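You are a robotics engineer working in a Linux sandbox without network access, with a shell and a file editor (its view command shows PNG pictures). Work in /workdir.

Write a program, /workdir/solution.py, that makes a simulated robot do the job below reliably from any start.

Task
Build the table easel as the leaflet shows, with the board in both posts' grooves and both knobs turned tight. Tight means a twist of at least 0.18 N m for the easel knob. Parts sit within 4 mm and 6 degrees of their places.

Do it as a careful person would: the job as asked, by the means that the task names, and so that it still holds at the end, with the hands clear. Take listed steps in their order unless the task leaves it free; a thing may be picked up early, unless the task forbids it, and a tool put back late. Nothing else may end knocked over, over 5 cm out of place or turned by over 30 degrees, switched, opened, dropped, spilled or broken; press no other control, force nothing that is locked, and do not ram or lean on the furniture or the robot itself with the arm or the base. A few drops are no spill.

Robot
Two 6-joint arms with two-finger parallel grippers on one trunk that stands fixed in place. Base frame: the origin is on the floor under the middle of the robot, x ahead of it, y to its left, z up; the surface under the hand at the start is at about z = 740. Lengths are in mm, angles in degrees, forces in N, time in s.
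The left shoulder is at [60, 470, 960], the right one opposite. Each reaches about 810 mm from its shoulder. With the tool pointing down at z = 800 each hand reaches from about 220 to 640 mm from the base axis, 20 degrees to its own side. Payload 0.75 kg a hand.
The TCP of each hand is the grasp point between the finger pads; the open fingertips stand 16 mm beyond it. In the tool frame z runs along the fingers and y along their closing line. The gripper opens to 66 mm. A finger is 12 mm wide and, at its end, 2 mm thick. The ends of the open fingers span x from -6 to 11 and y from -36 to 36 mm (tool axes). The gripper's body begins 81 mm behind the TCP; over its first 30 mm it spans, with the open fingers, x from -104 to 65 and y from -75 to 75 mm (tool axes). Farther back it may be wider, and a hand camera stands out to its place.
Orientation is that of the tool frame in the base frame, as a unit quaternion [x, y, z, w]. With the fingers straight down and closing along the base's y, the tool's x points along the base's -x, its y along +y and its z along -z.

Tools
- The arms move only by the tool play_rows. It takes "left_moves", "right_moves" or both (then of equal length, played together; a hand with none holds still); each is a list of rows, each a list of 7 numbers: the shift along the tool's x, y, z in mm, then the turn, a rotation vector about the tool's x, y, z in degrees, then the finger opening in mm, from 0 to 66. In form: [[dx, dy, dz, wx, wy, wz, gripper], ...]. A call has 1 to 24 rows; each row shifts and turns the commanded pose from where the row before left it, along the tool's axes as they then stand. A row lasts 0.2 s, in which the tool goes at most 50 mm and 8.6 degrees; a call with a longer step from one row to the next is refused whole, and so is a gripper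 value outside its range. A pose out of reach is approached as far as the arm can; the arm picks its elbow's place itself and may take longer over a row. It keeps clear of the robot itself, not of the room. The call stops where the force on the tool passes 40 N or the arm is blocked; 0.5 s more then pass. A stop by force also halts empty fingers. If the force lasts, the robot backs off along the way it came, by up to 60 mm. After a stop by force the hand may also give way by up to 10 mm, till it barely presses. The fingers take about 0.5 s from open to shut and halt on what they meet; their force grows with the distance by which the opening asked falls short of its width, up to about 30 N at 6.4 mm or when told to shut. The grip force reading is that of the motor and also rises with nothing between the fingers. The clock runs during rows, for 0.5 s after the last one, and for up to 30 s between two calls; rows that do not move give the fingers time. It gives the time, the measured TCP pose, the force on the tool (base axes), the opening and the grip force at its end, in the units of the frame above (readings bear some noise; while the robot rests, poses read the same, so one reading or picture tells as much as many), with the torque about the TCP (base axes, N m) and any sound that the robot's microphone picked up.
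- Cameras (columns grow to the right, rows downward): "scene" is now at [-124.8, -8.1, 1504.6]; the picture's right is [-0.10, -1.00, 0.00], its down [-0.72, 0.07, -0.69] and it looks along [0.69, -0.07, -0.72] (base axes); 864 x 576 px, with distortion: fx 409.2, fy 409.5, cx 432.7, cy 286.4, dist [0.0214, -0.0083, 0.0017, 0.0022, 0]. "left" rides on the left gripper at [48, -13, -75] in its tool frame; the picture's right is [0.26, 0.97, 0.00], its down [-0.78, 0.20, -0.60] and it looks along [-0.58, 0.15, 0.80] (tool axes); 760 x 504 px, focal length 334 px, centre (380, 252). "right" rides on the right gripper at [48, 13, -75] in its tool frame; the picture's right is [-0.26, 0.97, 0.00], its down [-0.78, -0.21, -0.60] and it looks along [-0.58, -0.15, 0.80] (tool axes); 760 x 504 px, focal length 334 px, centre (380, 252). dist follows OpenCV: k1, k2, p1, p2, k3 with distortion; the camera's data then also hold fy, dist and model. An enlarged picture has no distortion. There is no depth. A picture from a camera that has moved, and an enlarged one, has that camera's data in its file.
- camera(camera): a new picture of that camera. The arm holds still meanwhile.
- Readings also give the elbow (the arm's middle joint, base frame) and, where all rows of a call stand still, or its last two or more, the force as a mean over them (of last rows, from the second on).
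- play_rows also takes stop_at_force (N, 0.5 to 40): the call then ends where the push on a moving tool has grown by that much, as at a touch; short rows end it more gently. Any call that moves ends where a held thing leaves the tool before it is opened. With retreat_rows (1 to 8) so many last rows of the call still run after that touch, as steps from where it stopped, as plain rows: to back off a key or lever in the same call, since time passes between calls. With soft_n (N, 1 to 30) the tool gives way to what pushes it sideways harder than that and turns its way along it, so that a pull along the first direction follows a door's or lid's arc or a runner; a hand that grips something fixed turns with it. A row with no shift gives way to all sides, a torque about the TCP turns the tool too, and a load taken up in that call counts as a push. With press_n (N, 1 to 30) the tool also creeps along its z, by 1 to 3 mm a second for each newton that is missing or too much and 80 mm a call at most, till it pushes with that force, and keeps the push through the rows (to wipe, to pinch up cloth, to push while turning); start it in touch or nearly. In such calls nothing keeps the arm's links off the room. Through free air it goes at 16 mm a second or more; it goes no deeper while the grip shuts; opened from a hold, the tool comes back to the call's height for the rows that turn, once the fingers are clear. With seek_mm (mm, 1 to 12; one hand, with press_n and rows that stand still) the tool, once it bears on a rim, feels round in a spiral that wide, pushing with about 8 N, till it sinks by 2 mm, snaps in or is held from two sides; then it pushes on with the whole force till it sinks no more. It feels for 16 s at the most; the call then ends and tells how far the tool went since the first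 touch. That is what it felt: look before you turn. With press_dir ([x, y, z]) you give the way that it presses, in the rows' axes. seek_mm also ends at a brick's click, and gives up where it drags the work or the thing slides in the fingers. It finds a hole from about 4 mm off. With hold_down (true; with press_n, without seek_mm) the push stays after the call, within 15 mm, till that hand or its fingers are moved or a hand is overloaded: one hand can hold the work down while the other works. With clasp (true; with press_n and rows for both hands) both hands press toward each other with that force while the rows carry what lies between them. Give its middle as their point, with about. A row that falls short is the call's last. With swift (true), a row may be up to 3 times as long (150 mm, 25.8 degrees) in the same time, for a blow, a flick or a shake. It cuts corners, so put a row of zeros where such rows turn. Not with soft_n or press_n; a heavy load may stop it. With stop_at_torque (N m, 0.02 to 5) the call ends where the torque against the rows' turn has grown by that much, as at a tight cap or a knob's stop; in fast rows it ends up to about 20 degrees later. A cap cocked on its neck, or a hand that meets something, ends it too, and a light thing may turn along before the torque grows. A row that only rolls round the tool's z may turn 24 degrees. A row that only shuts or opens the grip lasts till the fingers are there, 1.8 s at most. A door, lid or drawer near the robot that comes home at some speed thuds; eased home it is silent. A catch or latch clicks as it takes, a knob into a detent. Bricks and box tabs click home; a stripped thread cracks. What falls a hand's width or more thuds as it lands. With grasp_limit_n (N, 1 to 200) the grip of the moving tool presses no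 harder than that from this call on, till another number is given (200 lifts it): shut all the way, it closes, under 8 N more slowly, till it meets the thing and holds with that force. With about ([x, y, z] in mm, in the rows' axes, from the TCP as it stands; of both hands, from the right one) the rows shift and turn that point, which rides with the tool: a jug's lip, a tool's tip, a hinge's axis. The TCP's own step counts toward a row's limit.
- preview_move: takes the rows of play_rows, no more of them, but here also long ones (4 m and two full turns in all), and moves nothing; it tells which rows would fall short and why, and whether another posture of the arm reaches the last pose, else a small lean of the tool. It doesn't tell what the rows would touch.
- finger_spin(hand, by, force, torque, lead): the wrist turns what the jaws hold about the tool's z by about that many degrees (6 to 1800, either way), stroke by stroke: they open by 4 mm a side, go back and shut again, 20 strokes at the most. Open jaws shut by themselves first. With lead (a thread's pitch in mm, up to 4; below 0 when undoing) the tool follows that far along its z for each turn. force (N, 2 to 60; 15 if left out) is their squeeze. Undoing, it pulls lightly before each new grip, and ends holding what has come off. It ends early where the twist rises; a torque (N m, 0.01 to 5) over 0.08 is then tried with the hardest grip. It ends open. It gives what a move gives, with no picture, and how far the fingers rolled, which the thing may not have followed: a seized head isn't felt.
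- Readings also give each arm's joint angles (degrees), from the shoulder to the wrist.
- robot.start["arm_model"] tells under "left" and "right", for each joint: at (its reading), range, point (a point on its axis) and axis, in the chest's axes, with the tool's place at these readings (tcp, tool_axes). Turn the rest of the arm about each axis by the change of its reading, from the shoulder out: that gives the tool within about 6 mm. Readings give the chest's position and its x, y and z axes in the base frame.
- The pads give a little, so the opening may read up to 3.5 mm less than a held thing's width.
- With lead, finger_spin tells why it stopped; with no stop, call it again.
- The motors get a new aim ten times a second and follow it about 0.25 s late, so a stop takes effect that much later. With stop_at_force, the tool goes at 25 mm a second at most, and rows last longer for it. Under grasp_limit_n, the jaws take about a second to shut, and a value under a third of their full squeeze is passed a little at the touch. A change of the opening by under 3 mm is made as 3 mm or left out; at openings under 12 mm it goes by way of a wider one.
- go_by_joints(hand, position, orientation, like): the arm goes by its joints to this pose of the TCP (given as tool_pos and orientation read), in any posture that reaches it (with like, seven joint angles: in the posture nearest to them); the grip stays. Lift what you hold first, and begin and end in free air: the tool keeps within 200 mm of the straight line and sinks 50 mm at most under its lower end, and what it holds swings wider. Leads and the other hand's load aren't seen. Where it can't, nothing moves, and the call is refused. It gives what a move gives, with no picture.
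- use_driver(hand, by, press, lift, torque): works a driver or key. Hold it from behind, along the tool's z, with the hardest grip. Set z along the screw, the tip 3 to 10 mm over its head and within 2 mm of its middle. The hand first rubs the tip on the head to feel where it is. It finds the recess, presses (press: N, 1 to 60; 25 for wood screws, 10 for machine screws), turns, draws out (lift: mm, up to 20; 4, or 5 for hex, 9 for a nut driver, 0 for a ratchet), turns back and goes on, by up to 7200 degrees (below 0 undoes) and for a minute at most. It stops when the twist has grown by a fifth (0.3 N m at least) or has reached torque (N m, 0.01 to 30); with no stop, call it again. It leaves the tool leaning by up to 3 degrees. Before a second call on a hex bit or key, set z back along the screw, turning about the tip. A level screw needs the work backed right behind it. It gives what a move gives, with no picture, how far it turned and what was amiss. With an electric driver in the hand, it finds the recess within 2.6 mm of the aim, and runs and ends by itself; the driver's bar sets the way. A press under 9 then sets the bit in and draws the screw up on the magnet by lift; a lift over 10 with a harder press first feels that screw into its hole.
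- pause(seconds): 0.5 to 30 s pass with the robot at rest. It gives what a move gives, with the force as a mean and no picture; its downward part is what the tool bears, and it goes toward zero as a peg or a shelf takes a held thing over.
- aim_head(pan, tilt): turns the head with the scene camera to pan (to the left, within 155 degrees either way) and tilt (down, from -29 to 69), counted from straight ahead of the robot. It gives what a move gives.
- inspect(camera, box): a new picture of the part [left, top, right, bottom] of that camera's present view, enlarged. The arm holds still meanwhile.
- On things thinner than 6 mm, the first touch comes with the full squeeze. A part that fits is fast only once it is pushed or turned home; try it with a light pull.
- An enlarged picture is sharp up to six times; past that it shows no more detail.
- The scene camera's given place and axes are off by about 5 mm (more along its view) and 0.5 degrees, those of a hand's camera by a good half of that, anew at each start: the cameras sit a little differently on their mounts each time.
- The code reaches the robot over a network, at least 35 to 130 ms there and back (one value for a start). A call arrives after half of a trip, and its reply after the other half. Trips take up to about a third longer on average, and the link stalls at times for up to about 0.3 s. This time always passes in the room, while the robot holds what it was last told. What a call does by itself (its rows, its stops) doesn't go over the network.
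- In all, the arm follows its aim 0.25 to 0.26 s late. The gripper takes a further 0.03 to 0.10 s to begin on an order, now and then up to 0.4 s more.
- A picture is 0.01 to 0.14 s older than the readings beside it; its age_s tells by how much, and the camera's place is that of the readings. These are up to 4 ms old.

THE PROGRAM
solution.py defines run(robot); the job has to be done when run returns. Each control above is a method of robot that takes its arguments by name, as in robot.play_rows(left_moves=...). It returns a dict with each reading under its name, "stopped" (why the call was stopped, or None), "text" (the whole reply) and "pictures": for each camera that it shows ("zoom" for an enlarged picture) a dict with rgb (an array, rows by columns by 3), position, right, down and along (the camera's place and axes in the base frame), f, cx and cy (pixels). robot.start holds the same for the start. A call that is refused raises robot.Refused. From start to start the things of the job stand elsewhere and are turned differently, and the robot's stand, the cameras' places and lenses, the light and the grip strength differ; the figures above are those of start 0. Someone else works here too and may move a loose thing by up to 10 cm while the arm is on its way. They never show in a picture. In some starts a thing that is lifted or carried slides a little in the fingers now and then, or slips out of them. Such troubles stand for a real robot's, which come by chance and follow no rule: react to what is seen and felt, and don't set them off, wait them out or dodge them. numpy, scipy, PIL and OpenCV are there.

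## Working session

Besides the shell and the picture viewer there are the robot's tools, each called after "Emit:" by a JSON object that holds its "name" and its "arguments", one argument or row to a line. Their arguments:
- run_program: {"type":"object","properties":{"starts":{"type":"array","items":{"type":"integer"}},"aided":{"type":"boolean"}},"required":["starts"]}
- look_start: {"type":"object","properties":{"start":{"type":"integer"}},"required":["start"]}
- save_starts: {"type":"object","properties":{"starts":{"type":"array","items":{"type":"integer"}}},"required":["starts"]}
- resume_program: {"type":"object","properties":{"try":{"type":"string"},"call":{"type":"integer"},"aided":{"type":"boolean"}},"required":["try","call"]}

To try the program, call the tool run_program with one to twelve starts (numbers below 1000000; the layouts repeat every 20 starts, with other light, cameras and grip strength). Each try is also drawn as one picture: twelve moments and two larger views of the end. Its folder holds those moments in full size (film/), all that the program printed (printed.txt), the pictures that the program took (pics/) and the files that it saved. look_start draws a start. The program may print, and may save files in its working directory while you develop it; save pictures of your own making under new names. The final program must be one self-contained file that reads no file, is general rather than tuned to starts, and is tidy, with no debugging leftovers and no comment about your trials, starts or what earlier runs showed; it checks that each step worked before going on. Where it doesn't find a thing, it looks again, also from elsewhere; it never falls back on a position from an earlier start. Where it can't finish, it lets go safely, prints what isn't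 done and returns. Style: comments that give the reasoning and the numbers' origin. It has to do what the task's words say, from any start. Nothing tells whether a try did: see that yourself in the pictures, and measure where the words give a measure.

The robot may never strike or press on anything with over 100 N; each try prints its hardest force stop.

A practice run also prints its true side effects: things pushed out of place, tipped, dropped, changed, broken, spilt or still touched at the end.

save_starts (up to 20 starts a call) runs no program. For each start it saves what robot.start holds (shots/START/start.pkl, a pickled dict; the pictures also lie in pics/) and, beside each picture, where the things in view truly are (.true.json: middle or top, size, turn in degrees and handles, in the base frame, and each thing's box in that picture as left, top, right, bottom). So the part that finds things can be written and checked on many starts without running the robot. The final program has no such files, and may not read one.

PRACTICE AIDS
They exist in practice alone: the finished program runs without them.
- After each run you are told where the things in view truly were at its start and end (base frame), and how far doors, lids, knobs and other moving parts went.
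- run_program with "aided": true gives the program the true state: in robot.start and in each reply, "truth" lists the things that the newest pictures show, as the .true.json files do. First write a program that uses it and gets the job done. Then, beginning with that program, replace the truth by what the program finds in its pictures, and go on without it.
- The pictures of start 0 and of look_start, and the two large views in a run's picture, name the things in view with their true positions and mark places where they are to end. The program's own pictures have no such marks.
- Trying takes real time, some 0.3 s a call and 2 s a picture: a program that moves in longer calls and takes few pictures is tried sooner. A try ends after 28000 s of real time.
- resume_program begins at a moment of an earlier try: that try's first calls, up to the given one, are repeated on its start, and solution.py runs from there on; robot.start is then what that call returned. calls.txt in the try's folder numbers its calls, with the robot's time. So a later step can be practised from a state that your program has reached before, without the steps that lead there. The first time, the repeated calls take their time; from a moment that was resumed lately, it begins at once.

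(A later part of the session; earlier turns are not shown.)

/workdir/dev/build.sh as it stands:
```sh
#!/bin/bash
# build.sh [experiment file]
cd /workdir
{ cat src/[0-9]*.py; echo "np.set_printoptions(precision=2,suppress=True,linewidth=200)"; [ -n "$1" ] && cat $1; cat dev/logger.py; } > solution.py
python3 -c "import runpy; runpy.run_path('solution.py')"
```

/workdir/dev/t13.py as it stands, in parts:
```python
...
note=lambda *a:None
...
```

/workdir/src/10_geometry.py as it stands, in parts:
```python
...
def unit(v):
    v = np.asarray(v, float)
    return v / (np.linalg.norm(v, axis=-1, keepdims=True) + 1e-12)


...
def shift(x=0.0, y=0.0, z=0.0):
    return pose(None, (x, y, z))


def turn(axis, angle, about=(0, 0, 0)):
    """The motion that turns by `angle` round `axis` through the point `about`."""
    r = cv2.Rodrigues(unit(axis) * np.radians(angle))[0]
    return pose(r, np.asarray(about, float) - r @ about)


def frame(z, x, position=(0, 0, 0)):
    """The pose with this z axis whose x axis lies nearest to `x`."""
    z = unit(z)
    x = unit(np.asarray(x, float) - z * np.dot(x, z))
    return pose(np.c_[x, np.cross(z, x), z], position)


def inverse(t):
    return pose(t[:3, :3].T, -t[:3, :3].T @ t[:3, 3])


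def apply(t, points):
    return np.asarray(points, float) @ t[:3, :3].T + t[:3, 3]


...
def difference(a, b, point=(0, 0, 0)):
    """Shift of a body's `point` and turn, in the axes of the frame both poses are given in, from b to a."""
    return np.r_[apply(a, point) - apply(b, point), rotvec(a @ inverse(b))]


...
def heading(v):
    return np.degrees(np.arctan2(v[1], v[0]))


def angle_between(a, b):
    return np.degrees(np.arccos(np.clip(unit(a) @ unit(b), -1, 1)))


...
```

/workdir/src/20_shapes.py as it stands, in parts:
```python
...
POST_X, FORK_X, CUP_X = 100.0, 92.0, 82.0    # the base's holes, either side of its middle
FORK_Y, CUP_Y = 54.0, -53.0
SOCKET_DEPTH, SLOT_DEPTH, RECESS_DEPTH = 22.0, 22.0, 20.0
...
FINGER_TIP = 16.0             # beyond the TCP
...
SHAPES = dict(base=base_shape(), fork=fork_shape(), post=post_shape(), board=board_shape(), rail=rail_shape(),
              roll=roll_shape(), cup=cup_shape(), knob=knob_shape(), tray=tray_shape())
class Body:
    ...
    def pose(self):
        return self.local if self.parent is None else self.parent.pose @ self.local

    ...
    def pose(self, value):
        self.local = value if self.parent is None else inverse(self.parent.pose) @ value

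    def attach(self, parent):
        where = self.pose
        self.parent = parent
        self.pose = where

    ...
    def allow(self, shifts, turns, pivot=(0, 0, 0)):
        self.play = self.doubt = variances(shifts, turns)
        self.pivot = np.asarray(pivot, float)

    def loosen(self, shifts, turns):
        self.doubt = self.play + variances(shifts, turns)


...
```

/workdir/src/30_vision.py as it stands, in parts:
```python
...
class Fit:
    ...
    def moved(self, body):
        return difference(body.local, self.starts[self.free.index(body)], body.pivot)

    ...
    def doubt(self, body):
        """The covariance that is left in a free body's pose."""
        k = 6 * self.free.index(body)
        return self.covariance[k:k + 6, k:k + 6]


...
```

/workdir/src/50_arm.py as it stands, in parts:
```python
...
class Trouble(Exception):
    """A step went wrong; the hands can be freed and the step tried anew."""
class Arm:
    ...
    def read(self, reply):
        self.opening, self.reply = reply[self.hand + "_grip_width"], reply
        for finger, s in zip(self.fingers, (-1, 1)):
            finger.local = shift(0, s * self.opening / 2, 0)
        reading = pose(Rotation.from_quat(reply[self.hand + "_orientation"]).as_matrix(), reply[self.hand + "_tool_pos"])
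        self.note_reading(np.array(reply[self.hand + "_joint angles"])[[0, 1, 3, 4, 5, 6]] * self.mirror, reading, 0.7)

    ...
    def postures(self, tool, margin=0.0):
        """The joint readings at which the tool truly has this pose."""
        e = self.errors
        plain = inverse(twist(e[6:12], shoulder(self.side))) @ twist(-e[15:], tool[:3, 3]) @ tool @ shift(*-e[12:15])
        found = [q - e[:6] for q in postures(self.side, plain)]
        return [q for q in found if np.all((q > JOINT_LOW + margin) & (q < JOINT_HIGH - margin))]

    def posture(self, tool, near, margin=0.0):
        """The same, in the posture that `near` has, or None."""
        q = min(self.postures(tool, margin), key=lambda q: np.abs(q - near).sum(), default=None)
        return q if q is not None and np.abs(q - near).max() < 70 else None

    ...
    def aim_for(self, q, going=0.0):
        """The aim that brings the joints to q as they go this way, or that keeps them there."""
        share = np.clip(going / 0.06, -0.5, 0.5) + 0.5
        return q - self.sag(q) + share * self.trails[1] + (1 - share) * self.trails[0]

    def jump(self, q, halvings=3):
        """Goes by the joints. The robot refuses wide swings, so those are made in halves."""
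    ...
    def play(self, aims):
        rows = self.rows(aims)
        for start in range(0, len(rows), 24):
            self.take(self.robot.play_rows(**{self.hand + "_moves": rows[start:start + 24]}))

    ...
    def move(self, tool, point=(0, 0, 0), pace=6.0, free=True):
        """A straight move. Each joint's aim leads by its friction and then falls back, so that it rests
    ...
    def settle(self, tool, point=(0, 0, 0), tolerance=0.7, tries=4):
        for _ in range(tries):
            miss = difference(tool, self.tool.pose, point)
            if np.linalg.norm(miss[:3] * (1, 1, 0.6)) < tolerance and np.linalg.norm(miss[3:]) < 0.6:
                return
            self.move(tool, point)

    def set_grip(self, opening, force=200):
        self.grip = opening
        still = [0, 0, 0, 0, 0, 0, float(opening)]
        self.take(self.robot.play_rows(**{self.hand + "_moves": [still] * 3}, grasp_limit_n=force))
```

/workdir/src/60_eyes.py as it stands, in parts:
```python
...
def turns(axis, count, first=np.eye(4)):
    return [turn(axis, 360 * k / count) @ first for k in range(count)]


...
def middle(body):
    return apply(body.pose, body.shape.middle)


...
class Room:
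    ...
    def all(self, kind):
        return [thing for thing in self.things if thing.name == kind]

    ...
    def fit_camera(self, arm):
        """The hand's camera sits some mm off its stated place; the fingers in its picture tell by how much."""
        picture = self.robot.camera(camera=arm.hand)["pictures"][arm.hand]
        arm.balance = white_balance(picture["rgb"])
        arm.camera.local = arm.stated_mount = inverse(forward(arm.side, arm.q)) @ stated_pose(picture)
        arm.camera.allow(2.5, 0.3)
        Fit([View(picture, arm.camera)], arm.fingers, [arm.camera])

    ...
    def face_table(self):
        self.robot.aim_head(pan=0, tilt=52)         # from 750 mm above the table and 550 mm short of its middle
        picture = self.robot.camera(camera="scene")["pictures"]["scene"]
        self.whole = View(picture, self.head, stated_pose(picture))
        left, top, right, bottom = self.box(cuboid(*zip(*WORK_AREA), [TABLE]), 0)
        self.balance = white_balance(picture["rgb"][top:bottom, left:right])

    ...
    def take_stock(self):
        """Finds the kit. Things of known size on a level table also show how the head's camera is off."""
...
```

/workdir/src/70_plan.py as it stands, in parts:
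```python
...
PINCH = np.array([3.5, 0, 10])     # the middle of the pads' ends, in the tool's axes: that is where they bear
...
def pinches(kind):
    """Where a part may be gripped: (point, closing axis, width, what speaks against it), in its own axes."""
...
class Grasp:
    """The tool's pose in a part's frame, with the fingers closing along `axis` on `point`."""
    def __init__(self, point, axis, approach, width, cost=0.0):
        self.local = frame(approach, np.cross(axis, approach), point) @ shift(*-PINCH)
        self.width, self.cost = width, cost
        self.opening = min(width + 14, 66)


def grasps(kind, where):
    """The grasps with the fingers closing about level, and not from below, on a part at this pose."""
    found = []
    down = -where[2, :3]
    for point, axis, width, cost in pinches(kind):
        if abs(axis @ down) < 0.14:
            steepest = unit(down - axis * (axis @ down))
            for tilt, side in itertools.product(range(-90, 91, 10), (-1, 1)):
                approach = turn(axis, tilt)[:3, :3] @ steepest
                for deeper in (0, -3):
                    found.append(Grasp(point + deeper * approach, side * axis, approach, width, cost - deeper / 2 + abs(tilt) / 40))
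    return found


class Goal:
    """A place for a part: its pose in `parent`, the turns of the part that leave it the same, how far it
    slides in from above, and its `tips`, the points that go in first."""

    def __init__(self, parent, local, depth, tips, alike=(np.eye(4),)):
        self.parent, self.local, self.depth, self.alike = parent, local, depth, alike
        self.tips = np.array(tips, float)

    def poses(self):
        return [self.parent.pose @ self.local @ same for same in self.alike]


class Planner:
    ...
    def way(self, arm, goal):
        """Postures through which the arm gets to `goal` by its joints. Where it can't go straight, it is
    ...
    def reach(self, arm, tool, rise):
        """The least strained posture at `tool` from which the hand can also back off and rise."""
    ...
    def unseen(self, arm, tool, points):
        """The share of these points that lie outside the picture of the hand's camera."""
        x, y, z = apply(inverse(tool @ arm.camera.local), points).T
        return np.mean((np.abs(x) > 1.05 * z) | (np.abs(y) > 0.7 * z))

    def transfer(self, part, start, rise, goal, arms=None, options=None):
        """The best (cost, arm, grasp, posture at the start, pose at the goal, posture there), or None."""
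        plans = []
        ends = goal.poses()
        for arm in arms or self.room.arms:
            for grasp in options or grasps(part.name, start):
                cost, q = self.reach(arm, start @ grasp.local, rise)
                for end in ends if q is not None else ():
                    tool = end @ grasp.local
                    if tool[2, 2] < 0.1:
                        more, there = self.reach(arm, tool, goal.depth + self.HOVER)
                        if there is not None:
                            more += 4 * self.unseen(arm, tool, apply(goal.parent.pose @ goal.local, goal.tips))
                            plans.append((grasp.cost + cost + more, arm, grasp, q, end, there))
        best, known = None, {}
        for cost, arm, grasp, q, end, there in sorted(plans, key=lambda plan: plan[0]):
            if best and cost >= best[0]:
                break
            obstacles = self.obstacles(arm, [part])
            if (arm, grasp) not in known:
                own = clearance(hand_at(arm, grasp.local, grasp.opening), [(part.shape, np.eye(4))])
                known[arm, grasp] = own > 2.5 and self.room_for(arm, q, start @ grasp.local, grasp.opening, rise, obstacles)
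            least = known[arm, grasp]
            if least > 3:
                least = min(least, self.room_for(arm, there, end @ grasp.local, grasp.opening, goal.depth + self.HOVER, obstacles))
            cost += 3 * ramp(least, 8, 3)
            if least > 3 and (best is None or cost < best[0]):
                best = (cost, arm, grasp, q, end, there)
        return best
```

```bash
cd /workdir
python3 - <<'E'
s=open('src/70_plan.py').read()
a=s.index('def grasps('); b=s.index('class Goal')
s=s[:a]+'''def grasps(kind, where):
    """The grasps with the fingers closing about level, and not from below, on a part at this pose.
    On a thin part they are raised till the fingertips keep 1.5 mm off the floor."""
    found = []
    up = where[2, :3]
    floor = (SHAPES[kind].corners @ up).min()
    for point, axis, width, cost in pinches(kind):
        if abs(axis @ up) < 0.14:
            steepest = -unit(up - axis * (axis @ up))
            for tilt, side in itertools.product(range(-90, 91, 10), (-1, 1)):
                approach = turn(axis, tilt)[:3, :3] @ steepest
                below = (FINGER_TIP - PINCH[2]) * np.cos(np.radians(tilt)) + 5 * abs(np.sin(np.radians(tilt)))
                lift = max(0, floor + 1.5 + below - up @ point)
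                found.append(Grasp(point + lift * up, side * axis, approach, width, cost + lift / 3 + abs(tilt) / 40))
    return found


'''+s[b:]
s=s.replace('''        self.width, self.cost = width, cost
''','''        self.point, self.axis, self.width, self.cost = np.array(point, float), axis, width, cost
''')
s=s.replace('''        plans = []
        ends = goal.poses()
        for arm in arms or self.room.arms:
''','''        plans = []
        ends = goal.poses()
        for arm in arms or self.room.arms:
            tried = {}      # on a round part many grasps and turns come to the same pose of the hand
''')
s=s.replace('''                        more, there = self.reach(arm, tool, goal.depth + self.HOVER)
                        if there is not None:
                            more += 4 * self.unseen(arm, tool, apply(goal.parent.pose @ goal.local, goal.tips))
                            plans.append((grasp.cost + cost + more, arm, grasp, q, end, there))
''','''                        key = (tool.round(1) + 0).tobytes()
                        if key not in tried:
                            more, there = self.reach(arm, tool, goal.depth + self.HOVER)
                            tried[key] = more + 4 * self.unseen(arm, tool, apply(end, goal.tips)), there
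                        more, there = tried[key]
                        if there is not None:
                            plans.append((grasp.cost + cost + more, arm, grasp, q, end, there))
''')
open('src/70_plan.py','w').write(s)
E
cat > src/80_skills.py <<'E'

# ---------------------------------------------------------------------------
# Skills: taking a part and setting it into its place.
# ---------------------------------------------------------------------------

GRIP_FORCE = dict(roll=16, cup=9)      # paper and thin plastic; all else takes the full squeeze


class Hands:
    def __init__(self, room):
        self.room, self.planner = room, Planner(room)

    def go(self, arm, q):
        for via in self.planner.way(arm, q):
            arm.jump(via)

    def go_to(self, arm, tool, near):
        q = arm.posture(tool, near, 1.0)
        if q is None:
            raise Trouble(f"the {arm.hand} arm doesn't reach")
        self.go(arm, q)

    def home(self, arm):
        """Beside the table's corner, clear of the other arm and of the scene camera's view."""
        return arm.postures(frame(-Z, -X, (250, 520 * arm.side, 1050)))[0]

    def park(self, arm):
        if np.abs(arm.q - self.home(arm)).max() > 8:
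            self.go(arm, self.home(arm))

    def calibrate(self, arm):
        """Looks at the things on the table with the wrist bent and rolled in several ways, from so high
        that the readings' errors do no harm."""
        target = middle(self.room.all("base")[0]) + (0, 120 * arm.side, 0)
        for tilt, swing, roll in ((0, 0, 0), (35, -50, 0), (35, 20, 60), (25, 70, -60)):
            rotation = turn(Z, -35 * arm.side + swing * arm.side) @ turn(Y, -tilt) @ frame(-Z, -X) @ turn(Z, roll)
            sight = (rotation @ arm.camera.local)[:3, 2]
            tool = shift(*target - 220 * unit(sight * (1, 1, 0)) * (1 + sight[2])) @ shift(0, 0, 210) @ rotation
            found = arm.postures(tool, 5)
            if found:
                self.go(arm, min(found, key=strain))
                fit = self.room.look([arm])
                note('cal',arm.hand,arm.q,arm.errors[:15])

    def sight(self, arm, part, *spots):
        fit = self.room.look([arm], *(spots or [apply(part.pose, part.shape.corners)]))
        return fit

    def pick(self, arm, part, grasp, q, rise):
        arm.set_grip(grasp.opening)
        self.go_to(arm, part.pose @ grasp.local @ shift(0, 0, -Planner.STANDOFF), q)
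        for back in (14, 0):
            self.sight(arm, part)
            arm.move(part.pose @ grasp.local @ shift(0, 0, -back), pace=5)
        arm.settle(part.pose @ grasp.local, tolerance=1.2, tries=2)
        note('at grasp',difference(arm.tool.pose,part.pose@grasp.local))
        arm.set_grip(0, GRIP_FORCE.get(part.name, 200))
        note('closed',arm.opening,grasp.width,arm.reply[arm.hand+'_gripper_force'],difference(arm.tool.pose,part.pose@grasp.local))
        self.take_hold(arm, part, grasp)
        arm.move(shift(0, 0, rise) @ arm.tool.pose, free=False)
        fit=self.sight(arm, part)
        note('lifted',arm.opening,fit.moved(part))

    def take_hold(self, arm, part, grasp):
        """The closing fingers centre the part and square it up."""
        part.attach(arm.tool)
        point, axis = apply(part.local, grasp.point), part.local[:3, :3] @ grasp.axis
        part.local = shift(0, -point[1]) @ turn(np.cross(axis, Y), angle_between(axis, Y), point) @ part.local
        part.allow((0.5, 0.25, 0.5), (0.4, 0.7, 0.4), grasp.point)
        part.loosen((1.5, 0.7, 1.5), (1.5, 3, 1.5))
        arm.held, arm.grasp = part, grasp

    def insert(self, arm, goal, end, q):
        part = arm.held
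        seat = inverse(goal.parent.pose) @ end

        def tool_at(height):
            return shift(0, 0, height) @ goal.parent.pose @ seat @ inverse(part.local)

        def tip():
            return apply(part.local, goal.tips.mean(0))

        def off():
            return difference(part.pose, goal.parent.pose @ seat, goal.tips.mean(0))

        def look():
            fit=self.sight(arm, part, np.r_[apply(part.pose, goal.tips), apply(shift(0, 0, goal.depth) @ end, goal.tips)])
            note('seen',off(),'in hand',fit.moved(part),'sd',np.sqrt(np.diag(fit.doubt(part))))

        self.go_to(arm, tool_at(goal.depth + Planner.HOVER), q)
        look()
        arm.move(tool_at(goal.depth + 4), tip(), pace=4)
        for _ in range(3):
            arm.settle(tool_at(goal.depth + 3), tip(), 0.6)
            note('settled',off())
            look()
            if np.linalg.norm(off()[:2]) < 0.7:
                break
        arm.move(tool_at(goal.depth - 6), tip(), pace=2, free=False)
        note('entered',off(),arm.reply[arm.hand+'_wrist_force'])
        look()
        if off()[2] < goal.depth - 2.5:
            arm.move(tool_at(-4), tip(), pace=4, free=False)
            note('down',off(),arm.reply[arm.hand+'_wrist_force'],arm.reply['text'][-200:])
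            look()

    def let_go(self, arm, goal):
        part = arm.held
        arm.play([arm.aim_for(arm.q)] * 2)
        arm.set_grip(arm.grasp.opening)
        arm.held = None
        part.attach(goal.parent)
        part.allow((0.3, 0.3, 0.3), (0.4, 0.4, 0.4))
        part.loosen(1, 1.5)
        arm.move(arm.tool.pose @ shift(0, 0, -Planner.STANDOFF), pace=5)
        self.sight(arm, part)
E
cat > dev/goals.py <<'E'
def goals(base):
    G={}
    for s in(-1,1):
        G['fork',s]=Goal(base,shift(s*FORK_X,FORK_Y,-SLOT_DEPTH)@turn(Z,90),SLOT_DEPTH,[(0,0,0)],turns(Z,2))
        G['post',s]=Goal(base,shift(s*POST_X,0,-SOCKET_DEPTH)@turn(Z,90+90*s),SOCKET_DEPTH,[(0,0,0)])
        G['cup',s]=Goal(base,shift(s*CUP_X,CUP_Y,-RECESS_DEPTH),RECESS_DEPTH,[(0,0,0)],turns(Z,16))
        G['knob',s]=Goal(base,shift(s*POST_X,0,168),12,[(0,0,0)],turns(Z,12))
    G['roll',0]=Goal(base,shift(0,FORK_Y,33)@turn(Y,90),14,[(0,0,-92),(0,0,92)],[a@b for a in turns(Z,2) for b in turns(X,2)])
    G['rail',0]=Goal(base,shift(0,0,162),24,[(100,0,-6),(-100,0,-6)],turns(Z,2))
    G['board',0]=Goal(base,shift(0,0,78),156,[(94,0,-78),(-94,0,-78)],turns(Z,2))
    return G
def begin(robot):
    room=Room(robot); H=Hands(room)
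    for a in room.arms:
        room.fit_camera(a); a.jump(H.home(a))
    room.face_table(); room.take_stock()
    for t in room.things: note(t.name,middle(t),round(heading(t.pose[:3,0]),1),t.pose[:3,2])
    for a in room.arms: H.calibrate(a); H.park(a)
    return room,H
E
cat dev/goals.py > dev/e5.py; cat >> dev/e5.py <<'E'
def run(robot):
    room,H=begin(robot); base=room.all('base')[0]; G=goals(base); used=[]
    for key in [('fork',1),('fork',-1),('post',-1),('cup',-1)]:
        plans=[(H.planner.transfer(p,p.pose,30,G[key]),p) for p in room.all(key[0]) if p not in used]; plans=sorted([x for x in plans if x[0]],key=lambda x:x[0][0])
        if not plans: note('no plan',key); continue
        (c,a,g,q,end,q2),p=plans[0]; used.append(p); note('PLAN',key,c,a.hand,g.point,q,q2)
        H.pick(a,p,g,q,30); H.insert(a,G[key],end,q2); H.let_go(a,G[key]); note('END',difference(p.pose,end)); H.park(a)
E
dev/build.sh dev/e5.py; python3 dev/t13.py 0
```

```text
0 [354.43 -53.85]
   ('fork', 1) 0.6s cost 13.1 left pinch [ 0. -3. 54.] z [-0.64  0.01 -0.77] [-31.  53.  74. -19.  89. 156.] -> [-0.   -0.77 -0.64] [ -52.   62.   51.  -53.   36. -107.]
   ('fork', -1) 0.5s none
   ('roll', 0) 0.1s cost 2.0 right pinch [0. 0. 0.] z [ 0. -0. -1.] [ -5.  29. 108.  -0.  43.  -6.] -> [-0. -0. -1.] [ 50.  47.  64.   0.  69. 140.]
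   ('post', -1) 0.8s cost 6.9 right pinch [  0.   0. 100.] z [-0.17 -0.   -0.98] [13. 37. 95.  2. 58. 11.] -> [-0.    0.98 -0.17] [ 46.  45. 100. -55. -56.  29.]
   ('post', 1) 0.1s none
   ('board', 0) 0.0s none
   ('rail', 0) 0.2s cost 5.2 right pinch [0. 0. 2.] z [ 0.  0. -1.] [  6.  32. 107.   0.  42.   5.] -> [ 0.  0. -1.] [ 54.  32.  66.   0.  82. 144.]
   ('knob', 1) 0.6s cost 0.0 right pinch [ 0.  0. 13.] z [ 0.  0. -1.] [ 26.  16. 136.   0.  28.  -5.] -> [ 0.  0. -1.] [ 47.  16.  88.   0.  76. 137.]
   ('knob', -1) 0.3s cost 1.4 right pinch [ 0.  0. 13.] z [-0.29 -0.18 -0.94] [ 14.  23. 126.  -7.  50. -11.] -> [ 0.    0.34 -0.94] [ 56.  38.  55.  12.  71. 144.]
   ('cup', 1) 1.6s cost 2.4 left pinch [ 0.  0. 38.] z [-0.57  0.3  -0.77] [-33.  46.  83.  -4.  91.  -4.] -> [ 0.45 -0.45 -0.77] [-74.  51.  70.  40.  29. 120.]
   ('cup', -1) 5.0s cost 1.1 left pinch [ 0.  0. 38.] z [-0.3   0.16 -0.94] [-25.  28. 109.   1.  63.   2.] -> [ 0.34 -0.   -0.94] [-69.  38.  89.  25.  49.  95.]
```

Emit:
{"name": "run_program", "arguments": {
  "starts": [15,5]
}}

```text
start 15: the program crashed; ended at 159 s after 134 calls; force stops 0; side effects: none; picture: runs/012_start15/film.png
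truly, at the start (base frame, mm): easel base middle [413.0, -6.0, 755.0], turned -83.0 degrees; roll fork middle [340.0, 295.0, 750.0], turned -90.0 degrees; grooved post middle [471.0, -206.0, 755.0], turned -57.0 degrees; water cup middle [345.0, 427.0, 771.0], turned -94.0 degrees; roll fork middle [336.0, 227.0, 750.0], turned -97.0 degrees; grooved post middle [471.0, -260.0, 755.0], turned -57.0 degrees; water cup middle [340.0, 355.0, 771.0], turned -94.0 degrees; easel board middle [493.0, 318.0, 758.0], turned -94.0 degrees; easel rail middle [470.0, -318.0, 750.0], turned 0.0 degrees; paper roll middle [465.0, -396.0, 767.0], turned 0.0 degrees; easel knob middle [318.0, -240.0, 754.0], turned 90.0 degrees; easel knob middle [302.0, -373.0, 754.0], turned 117.0 degrees; easel tray middle [440.0, -310.0, 752.0], turned -90.0 degrees; easel tray middle [433.0, 321.0, 748.0], turned -94.0 degrees
truly, at the end (base frame, mm): easel base middle [413.0, -6.0, 755.0], turned -83.0 degrees; roll fork middle [478.0, -91.0, 782.0], turned -173.0 degrees; grooved post middle [471.0, -206.0, 755.0], turned -72.0 degrees; water cup middle [345.0, 427.0, 771.0], turned -94.0 degrees; roll fork middle [336.0, 227.0, 750.0], turned -97.0 degrees; grooved post middle [384.0, 92.0, 866.0], turned -83.0 degrees; water cup middle [340.0, 355.0, 771.0], turned -94.0 degrees; easel board middle [493.0, 318.0, 758.0], turned -94.0 degrees; easel rail middle [470.0, -318.0, 750.0], turned 0.0 degrees; paper roll middle [465.0, -396.0, 767.0], turned 0.0 degrees; easel knob middle [318.0, -240.0, 754.0], turned 90.0 degrees; easel knob middle [302.0, -373.0, 754.0], turned 117.0 degrees; easel tray middle [433.0, 321.0, 748.0], turned -94.0 degrees; leaflet middle [754.0, -39.0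, 873.0], turned -86.0 degrees; easel tray middle [440.0, -310.0, 752.0], turned -90.0 degrees
wall 176 s
Traceback (most recent call last):
  File "solution.py", line 1500, in run
    try: _run(_rec)
         ~~~~^^^^^^
  File "solution.py", line 1460, in run
    H.pick(a,p,g,q,30); H.insert(a,G[key],end,q2); H.let_go(a,G[key]); note('END',difference(p.pose,end)); H.park(a)
                                                                                                           ~~~~~~^^^
  File "solution.py", line 1346, in park
    self.go(arm, self.home(arm))
    ~~~~~~~^^^^^^^^^^^^^^^^^^^^^
  File "solution.py", line 1331, in go
    for via in self.planner.way(arm, q):
               ~~~~~~~~~~~~~~~~^^^^^^^^
  File "solution.py", line 1260, in way
    raise Trouble(f"no free way for the {arm.hand} arm")
<run_path>.Trouble: no free way for the right arm

start 5: the program crashed; ended at 46 s after 39 calls; force stops 0; side effects: none; picture: runs/012_start5/film.png
truly, at the start (base frame, mm): easel base middle [379.0, -62.0, 755.0], turned -88.0 degrees; roll fork middle [351.0, 236.0, 750.0], turned -89.0 degrees; grooved post middle [472.0, -258.0, 755.0], turned -61.0 degrees; water cup middle [353.0, 369.0, 771.0], turned -93.0 degrees; roll fork middle [348.0, 168.0, 750.0], turned -96.0 degrees; grooved post middle [471.0, -312.0, 755.0], turned -61.0 degrees; water cup middle [350.0, 297.0, 771.0], turned -93.0 degrees; easel board middle [504.0, 262.0, 758.0], turned -93.0 degrees; easel rail middle [469.0, -370.0, 750.0], turned -1.0 degrees; paper roll middle [462.0, -448.0, 767.0], turned -1.0 degrees; easel knob middle [318.0, -289.0, 754.0], turned 89.0 degrees; easel knob middle [301.0, -456.0, 754.0], turned -79.0 degrees; easel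 tray middle [439.0, -361.0, 752.0], turned -91.0 degrees; easel tray middle [444.0, 265.0, 748.0], turned -93.0 degrees
truly, at the end (base frame, mm): easel base middle [379.0, -62.0, 755.0], turned -88.0 degrees; roll fork middle [351.0, 236.0, 750.0], turned -89.0 degrees; grooved post middle [472.0, -258.0, 755.0], turned -61.0 degrees; water cup middle [353.0, 369.0, 771.0], turned -93.0 degrees; roll fork middle [348.0, 168.0, 750.0], turned -96.0 degrees; grooved post middle [471.0, -312.0, 755.0], turned -61.0 degrees; water cup middle [350.0, 297.0, 771.0], turned -93.0 degrees; easel board middle [504.0, 262.0, 758.0], turned -93.0 degrees; easel rail middle [469.0, -370.0, 750.0], turned -1.0 degrees; paper roll middle [462.0, -448.0, 767.0], turned -1.0 degrees; easel knob middle [318.0, -289.0, 754.0], turned 89.0 degrees; easel knob middle [301.0, -456.0, 754.0], turned -79.0 degrees; easel tray middle [439.0, -361.0, 752.0], turned -91.0 degrees; easel tray middle [444.0, 265.0, 748.0], turned -93.0 degrees
wall 83 s
Traceback (most recent call last):
  File "solution.py", line 1500, in run
    try: _run(_rec)
         ~~~~^^^^^^
  File "solution.py", line 1460, in run
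    H.pick(a,p,g,q,30); H.insert(a,G[key],end,q2); H.let_go(a,G[key]); note('END',difference(p.pose,end)); H.park(a)
    ~~~~~~^^^^^^^^^^^^
  File "solution.py", line 1368, in pick
    self.go_to(arm, part.pose @ grasp.local @ shift(0, 0, -Planner.STANDOFF), q)
    ~~~~~~~~~~^^^^^^^^^^^^^^^^^^^^^^^^^^^^^^^^^^^^^^^^^^^^^^^^^^^^^^^^^^^^^^^^^^
  File "solution.py", line 1338, in go_to
    self.go(arm, q)
    ~~~~~~~^^^^^^^^
  File "solution.py", line 1331, in go
    for via in self.planner.way(arm, q):
               ~~~~~~~~~~~~~~~~^^^^^^^^
  File "solution.py", line 1260, in way
    raise Trouble(f"no free way for the {arm.hand} arm")
<run_path>.Trouble: no free way for the left arm
```

```bash
cd /workdir && ls . src dev runs && wc -l src/*.py && cat src/10_geometry.py src/20_shapes.py
```

```text
.:
dev
pics
runs
shots
solution.py
src
start0

dev:
a.png
all0.png
all1.png
b.png
build.sh
cal.pkl
chk.py
col.py
d_board.png
d_cup.png
d_knob.png
d_post.png
d_rail.png
d_roll.png
d_tray.png
dims.py
draw.py
e1.py
e2.py
e3.py
e4.py
e5.py
goals.py
lay.py
lib.py
logger.py
mont.py
o1.txt
o2.txt
r2.py
rect.py
src_v0
t1.py
t10.py
t11.py
t12.py
t13.py
t2.py
t3.py
t4.py
t5.py
t6.py
t7.py
t8.py
t9.py

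runs:
002_start0
003_start0
004_start0
005_start7
006_start0
007_start0
007_start2
007_start9
008_start0
009_start0
010_start0
011_start0
011_start16
011_start8
012_start15
012_start5

src:
10_geometry.py
20_shapes.py
30_vision.py
40_kinematics.py
50_arm.py
60_eyes.py
70_plan.py
80_skills.py
   93 src/10_geometry.py
  281 src/20_shapes.py
  302 src/30_vision.py
   64 src/40_kinematics.py
  187 src/50_arm.py
  186 src/60_eyes.py
  204 src/70_plan.py
  116 src/80_skills.py
 1433 total
import itertools

import cv2
import numpy as np
from scipy.linalg import block_diag
from scipy.spatial import ConvexHull
from scipy.spatial.transform import Rotation

# ---------------------------------------------------------------------------
# Geometry. Poses are 4 x 4 matrices, lengths mm, angles degrees.
# ---------------------------------------------------------------------------

X, Y, Z = np.eye(3)


def unit(v):
    v = np.asarray(v, float)
    return v / (np.linalg.norm(v, axis=-1, keepdims=True) + 1e-12)


def pose(rotation=None, position=(0, 0, 0)):
    t = np.eye(4)
    if rotation is not None:
        t[:3, :3] = rotation
    t[:3, 3] = position
    return t


def shift(x=0.0, y=0.0, z=0.0):
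    return pose(None, (x, y, z))


def turn(axis, angle, about=(0, 0, 0)):
    """The motion that turns by `angle` round `axis` through the point `about`."""
    r = cv2.Rodrigues(unit(axis) * np.radians(angle))[0]
    return pose(r, np.asarray(about, float) - r @ about)


def frame(z, x, position=(0, 0, 0)):
    """The pose with this z axis whose x axis lies nearest to `x`."""
    z = unit(z)
    x = unit(np.asarray(x, float) - z * np.dot(x, z))
    return pose(np.c_[x, np.cross(z, x), z], position)


def inverse(t):
    return pose(t[:3, :3].T, -t[:3, :3].T @ t[:3, 3])


def apply(t, points):
    return np.asarray(points, float) @ t[:3, :3].T + t[:3, 3]


def rotvec(t):
    return np.degrees(Rotation.from_matrix(t[:3, :3]).as_rotvec())


def twist(step, about=(0, 0, 0)):
    """The motion that turns by the rotation vector step[3:] round `about`, then shifts by step[:3]."""
    return shift(*step[:3]) @ turn(step[3:], np.linalg.norm(step[3:]), about)


def difference(a, b, point=(0, 0, 0)):
    """Shift of a body's `point` and turn, in the axes of the frame both poses are given in, from b to a."""
    return np.r_[apply(a, point) - apply(b, point), rotvec(a @ inverse(b))]


def gap(a, b, point=(0, 0, 0)):
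    """Distance and angle between two poses."""
    d = difference(a, b, point)
    return np.linalg.norm(d[:3]), np.linalg.norm(d[3:])


def blend(a, b, share, point=(0, 0, 0)):
    """The pose on the way from a to b along which the body's `point` goes straight."""
    return twist(difference(b, a, point) * share, apply(a, point)) @ a


def heading(v):
    return np.degrees(np.arctan2(v[1], v[0]))


def angle_between(a, b):
    return np.degrees(np.arccos(np.clip(unit(a) @ unit(b), -1, 1)))


def wrap(angle, period=360):
    return (angle + period / 2) % period - period / 2


def ramp(v, zero, one):
    return np.clip((v - zero) / (one - zero), 0, 1)


# ---------------------------------------------------------------------------
# Shapes. Outer sizes are the kit's; holes, grooves and chamfers were measured in
# enlarged pictures of the parts and of the gripper.
# ---------------------------------------------------------------------------

TABLE = 740.0                 # the surface under the hands
TRAY_FLOOR = TABLE + 4
BASE_TOP = TABLE + 30
POST_X, FORK_X, CUP_X = 100.0, 92.0, 82.0    # the base's holes, either side of its middle
FORK_Y, CUP_Y = 54.0, -53.0
SOCKET_DEPTH, SLOT_DEPTH, RECESS_DEPTH = 22.0, 22.0, 20.0
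POST_LENGTH, STUD_LENGTH = 178.0, 24.0
NOTCH_FLOOR = 50.0            # above the fork's foot
BOARD_WIDTH, BOARD_HEIGHT = 189.0, 156.0
RAIL_THICKNESS = 12.0
KNOB_HEIGHT = 21.0
FINGER_TIP = 16.0             # beyond the TCP


def rectangle(width, depth, radius=0.0, middle=(0, 0)):
    points = []
    for k, corner in enumerate(((1, 1), (-1, 1), (-1, -1), (1, -1))):
        for a in np.radians(90 * k + (np.linspace(0, 90, 5) if radius else np.zeros(1))):
            points.append(np.multiply(corner, (width / 2 - radius, depth / 2 - radius))
                          + radius * np.array([np.cos(a), np.sin(a)]))
    return np.array(points) + middle


def circle(radius, middle=(0, 0), count=36):
    a = np.arange(count) * 2 * np.pi / count
    return np.c_[np.cos(a), np.sin(a)] * np.reshape(radius, (-1, 1)) + middle


def extrude(outline, *heights):
    return np.array([(x, y, z) for z in heights for x, y in outline], float)


def cuboid(xs, ys, zs):
    return np.array(list(itertools.product(xs, ys, zs)), float)


class Solid:
    """A convex piece of a body: it hides what lies behind it and is in the way of the hands."""

    def __init__(self, points):
        hull = ConvexHull(points)
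        self.corners = np.asarray(points, float)[hull.vertices]
        self.planes = np.unique(np.round(hull.equations, 3), axis=0)
        self.middle = (self.corners.min(0) + self.corners.max(0)) / 2
        self.radius = np.linalg.norm(self.corners - self.middle, axis=1).max()

    def skin(self, spacing=9.0):
        """Points along the edges: two convex solids that meet have an edge of one inside the other."""
        on_face = np.abs(self.corners @ self.planes[:, :3].T + self.planes[:, 3]) < 0.2
        points = [self.corners]
        for i, j in zip(*np.nonzero(np.triu(on_face.astype(int) @ on_face.T >= 2, 1))):
            count = int(np.linalg.norm(self.corners[i] - self.corners[j]) / spacing)
            points.append(np.linspace(self.corners[i], self.corners[j], count + 2)[1:-1])
        points = np.vstack(points)
        return points[np.unique(np.round(points / (spacing / 2)), axis=0, return_index=True)[1]]

    def distance(self, points):
        """Distance to the farthest face plane: exact in front of a face, too small near a corner."""
        return (points @ self.planes[:, :3].T + self.planes[:, 3]).max(-1)

    def hides(self, points, eye):
        start = points @ self.planes[:, :3].T + self.planes[:, 3] + 0.25
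        rate = unit(eye - points) @ self.planes[:, :3].T
        reach = -start / np.where(np.abs(rate) < 1e-9, 1e-9, rate)
        enter = np.where(rate < 0, reach, 0).max(1)
        leave = np.where(rate >= 0, reach, np.inf).min(1)
        return np.minimum(leave, np.linalg.norm(eye - points, axis=1)) > np.maximum(enter, 0) + 0.1


class Shape:
    """Points along a body's edges, each with the two faces that meet there, and its solids."""
    SPACING = 2.0

    def __init__(self, colour):
        self.colour = colour
        self.solids = []
        self.samples = []
        self.bulk = []                # the corners of what has the body's own colour

    def edge(self, a, b, normals, chamfer=0.0, rim=False, colour=None):
        """`rim`: the edge of a hole, with the body's own colour on both sides."""
        length = np.linalg.norm(b - a)
        count = max(1, round(length / self.SPACING))
        n1, n2 = unit(normals)
        inward1, inward2 = unit(n1 * (n1 @ n2) - n2), unit(n2 * (n1 @ n2) - n1)
        for share in (np.arange(count) + 0.5) / count:
            self.samples.append((a + (b - a) * share, unit(b - a), n1, n2, inward1, inward2, chamfer,
                                 rim, n1 @ n2 < 0.6, length / count, colour or self.colour))

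    def outline(self, outline, z, up, chamfer=0.0, rim=False, place=np.eye(4), colour=None):
        for a, b in zip(outline, np.roll(outline, -1, 0)):
            out = unit([b[1] - a[1], a[0] - b[0], 0]) * (-1 if rim else 1)
            self.edge(apply(place, [*a, z]), apply(place, [*b, z]), np.array([up * Z, out]) @ place[:3, :3].T,
                      chamfer, rim, colour)

    def prism(self, outline, low, high, chamfers=(0, 0, 0), place=np.eye(4), pieces=None, ends=(1, 1), colour=None):
        """An anticlockwise outline drawn out along z; chamfers at its foot, sides and top."""
        for wanted, z, up, chamfer in zip(ends, (low, high), (-1, 1), chamfers[::2]):
            if wanted:
                self.outline(outline, z, up, chamfer, place=place, colour=colour)
        for before, point, after in zip(np.roll(outline, 1, 0), outline, np.roll(outline, -1, 0)):
            u, v = point - before, after - point
            if u[0] * v[1] - u[1] * v[0] > 1e-6:
                normals = np.array([[u[1], -u[0], 0], [v[1], -v[0], 0]]) @ place[:3, :3].T
                self.edge(apply(place, [*point, low + chamfers[0]]), apply(place, [*point, high - chamfers[2]]),
                          normals, chamfers[1], colour=colour)
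        for piece in pieces or [outline]:
            self.solids.append(Solid(apply(place, extrude(piece, low, high))))
            if colour is None:
                self.bulk += list(self.solids[-1].corners)
        return self

    def finish(self, creases=True):
        """`creases`: whether an edge shows where both its faces are in view."""
        if self.samples:
            (self.points, self.tangents, self.normal1, self.normal2, self.inward1, self.inward2, self.chamfers,
             self.rims, self.sharp, self.lengths, self.colours) = map(np.array, zip(*self.samples))
            self.sharp &= creases
        self.corners = np.vstack([s.corners for s in self.solids])
        self.bulk = np.array(self.bulk or self.corners)
        self.middle = (self.bulk.min(0) + self.bulk.max(0)) / 2
        self.radius = np.linalg.norm(self.corners - self.middle, axis=1).max()
        self.skin = np.vstack([s.skin() for s in self.solids])
        return self


UPRIGHT = turn(X, 90)         # stands an outline drawn in x and y up in x and z


def base_shape():
    """Origin in the middle of the top; x along it, y toward the forks."""
    s = Shape("wood").prism(rectangle(250, 172, 10), -30, 0, (1, 0, 1))
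    for side in (-1, 1):
        for hole in (rectangle(22.6, 22.6, 0, (side * POST_X, 0)), rectangle(12.6, 34.6, 0, (side * FORK_X, FORK_Y)),
                     circle(22.5, (side * CUP_X, CUP_Y))):
            s.outline(hole, 0, 1, 0.6, rim=True)
    return s.finish()


def fork_shape():
    """Origin under the foot; x across the prongs, z toward them."""
    half = np.array([(17, 0), (17, 63), (13, 68), (8, 68), (5.7, 62), (5.7, 52.5), (3, NOTCH_FLOOR)])
    prong = np.array([(5.7, 50), (17, 50), (17, 63), (13, 68), (8, 68), (5.7, 62)])
    pieces = [rectangle(34, 50, 0, (0, 25)), prong, prong * (-1, 1)]
    return Shape("blue").prism(np.r_[half, half[::-1] * (-1, 1)], -6, 6, (0.8, 0.8, 0.8), UPRIGHT, pieces).finish()


def post_shape():
    """Origin under the foot; z toward the stud, the groove on the +x face."""
    s = Shape("wood")
    cheek = rectangle(6, 8.5, 0, (8, 6.75))
    s.prism(rectangle(22, 22), 0, POST_LENGTH, (1.0, 0.35, 0.2), pieces=[rectangle(16, 22, 0, (-3, 0)), cheek, cheek * (1, -1)])
    for side in (-1, 1):
        s.edge(np.array([11, 2.5 * side, 1.5]), np.array([11, 2.5 * side, POST_LENGTH]), [X, -side * Y], rim=True)
    s.prism(circle(2.9, count=16), POST_LENGTH, POST_LENGTH + STUD_LENGTH, (0, 0, 1.2), ends=(0, 1), colour="any")
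    return s.finish()


def board_shape():
    """Origin in the middle; x along the long edges, y through it."""
    return Shape("green").prism(rectangle(BOARD_WIDTH, BOARD_HEIGHT, 4), -2, 2, (0.9, 0, 0.9), UPRIGHT).finish(creases=False)


def rail_shape():
    """Origin in the middle; x along it, z along its holes."""
    s = Shape("wood").prism(rectangle(232, 24, 6.5), -6, 6, (0.8, 0, 0.8))
    for side, up in itertools.product((-1, 1), (-1, 1)):
        s.outline(circle(3.45, (side * POST_X, 0), 16), 6 * up, up, 0.6, rim=True)
    return s.finish()


def roll_shape():
    """Origin in the middle; z along the axle."""
    s = Shape("white").prism(circle(20.9), -80, 80, (0.5, 0, 0.5))
    s.prism(circle(5, count=20), 80, 105.6, (0, 0, 0.8), ends=(0, 1), colour="wood")
    s.prism(circle(5, count=20), -105.6, -80, (0.8, 0, 0), ends=(1, 0), colour="wood")
    return s.finish()


def cup_shape():
    """Origin under the bottom; z toward the mouth."""
    s = Shape("yellow").prism(circle(21.8), 0, 54, (1.6, 0, 0.4))
    s.outline(circle(19.8), 54, 1, 0.2, rim=True)
    return s.finish(creases=False)


def knob_shape():
    """Origin under the hub; z toward the head, a lobe on x."""
    s = Shape("red").prism(circle(15.65 + 0.92 * np.cos(np.arange(48) * np.pi / 4), count=48), 7, KNOB_HEIGHT, (0.5, 0, 0.8))
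    return s.prism(circle(10, count=24), 0, 7, (0.5, 0, 0), ends=(1, 0)).finish()


def tray_shape():
    """Origin under the middle; x along the longer sides."""
    rims = [rectangle(330, 6, 0, (0, s * 137)) for s in (-1, 1)] + [rectangle(6, 280, 0, (s * 162, 0)) for s in (-1, 1)]
    s = Shape("tray").prism(rectangle(330, 280, 14), 0, 16, (3.5, 0, 6), pieces=rims)
    s.solids.append(Solid(extrude(rectangle(330, 280), 0, TRAY_FLOOR - TABLE)))
    return s.finish(creases=False)


def block_shape(*pieces):
    """A body that is only in the way and isn't looked for."""
    s = Shape(None)
    s.solids = [Solid(p) for p in pieces]
    return s.finish()


def finger_shape(side):
    """In the tool's axes, from the inner face at the tip. The faces part toward the root."""
    def section(xs, ys, z):
        return np.array([(xs[0], ys[0], z), (xs[0], ys[1], z), (xs[1], ys[1], z), (xs[1], ys[0], z)]) * (1, side, 1)

    tip, neck = section((-1.5, 8.5), (0, 1.8), FINGER_TIP), section((-11.7, 14.7), (2.7, 14.5), -14)
    knee, root = section((-30, 28), (8, 28), -45), section((-22, 22), (8, 28), -79)
    s = Shape("black")
    normals = [unit(np.cross(tip[(k + 1) % 4] - tip[k], neck[k] - tip[k])) for k in range(4)]
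    normals = [n * np.sign(n @ (tip[k] - np.r_[tip, neck].mean(0))) for k, n in enumerate(normals)]
    for k in range(4):
        s.edge(tip[k], tip[(k + 1) % 4], [normals[k], Z])
        s.edge(tip[k], neck[k], [normals[k], normals[k - 1]])
    s.solids = [Solid(np.r_[tip, neck]), Solid(np.r_[neck, knee, root])]
    return s.finish(creases=False)


def palm_shape(side):
    """The fingers' slide, their motor, a bracket, the camera and the wrist, in the tool's axes."""
    return block_shape(cuboid((-38, 33), (-75, 75), (-104, -79)), cuboid((-38, 15), (-22, 22), (-140, -104)),
                       cuboid((-114, -37), (-24, 24), (-144, -102)),
                       cuboid((41, 66), (-13 * side - 14, -13 * side + 14), (-98, -76)),
                       cuboid((-30, 30), (-30, 30), (-215, -140)))


UPPER_ARM_SHAPE = block_shape(cuboid((-35, 35), (-45, 45), (0, 270)), cuboid((-30, 95), (-55, 55), (260, 340)))
FOREARM_SHAPE = block_shape(cuboid((0, 190), (-22, 22), (-22, 22)), cuboid((190, 320), (-38, 38), (-26, 26)))
SHAPES = dict(base=base_shape(), fork=fork_shape(), post=post_shape(), board=board_shape(), rail=rail_shape(),
              roll=roll_shape(), cup=cup_shape(), knob=knob_shape(), tray=tray_shape())


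class Body:
    """A shape at a pose, given in its parent's frame (the room's if it has none).

    `doubt` is the covariance of that pose at the next look: of the shift of the `pivot` and of the
    turn, along the parent's axes. After a look it goes back to `play`."""

    def __init__(self, name, shape=None, local=None, parent=None):
        self.name, self.shape, self.parent = name, shape, parent
        self.local = np.eye(4) if local is None else local
        self.allow(0, 0)

    @property
    def pose(self):
        return self.local if self.parent is None else self.parent.pose @ self.local

    @pose.setter
    def pose(self, value):
        self.local = value if self.parent is None else inverse(self.parent.pose) @ value

    def attach(self, parent):
        where = self.pose
        self.parent = parent
        self.pose = where

    def lineage(self):
        return [self] + (self.parent.lineage() if self.parent else [])

    def allow(self, shifts, turns, pivot=(0, 0, 0)):
        self.play = self.doubt = variances(shifts, turns)
        self.pivot = np.asarray(pivot, float)

    def loosen(self, shifts, turns):
        self.doubt = self.play + variances(shifts, turns)


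def variances(shifts, turns):
    return np.diag(np.r_[np.broadcast_to(shifts, 3), np.broadcast_to(turns, 3)] ** 2 + 1e-6)
```

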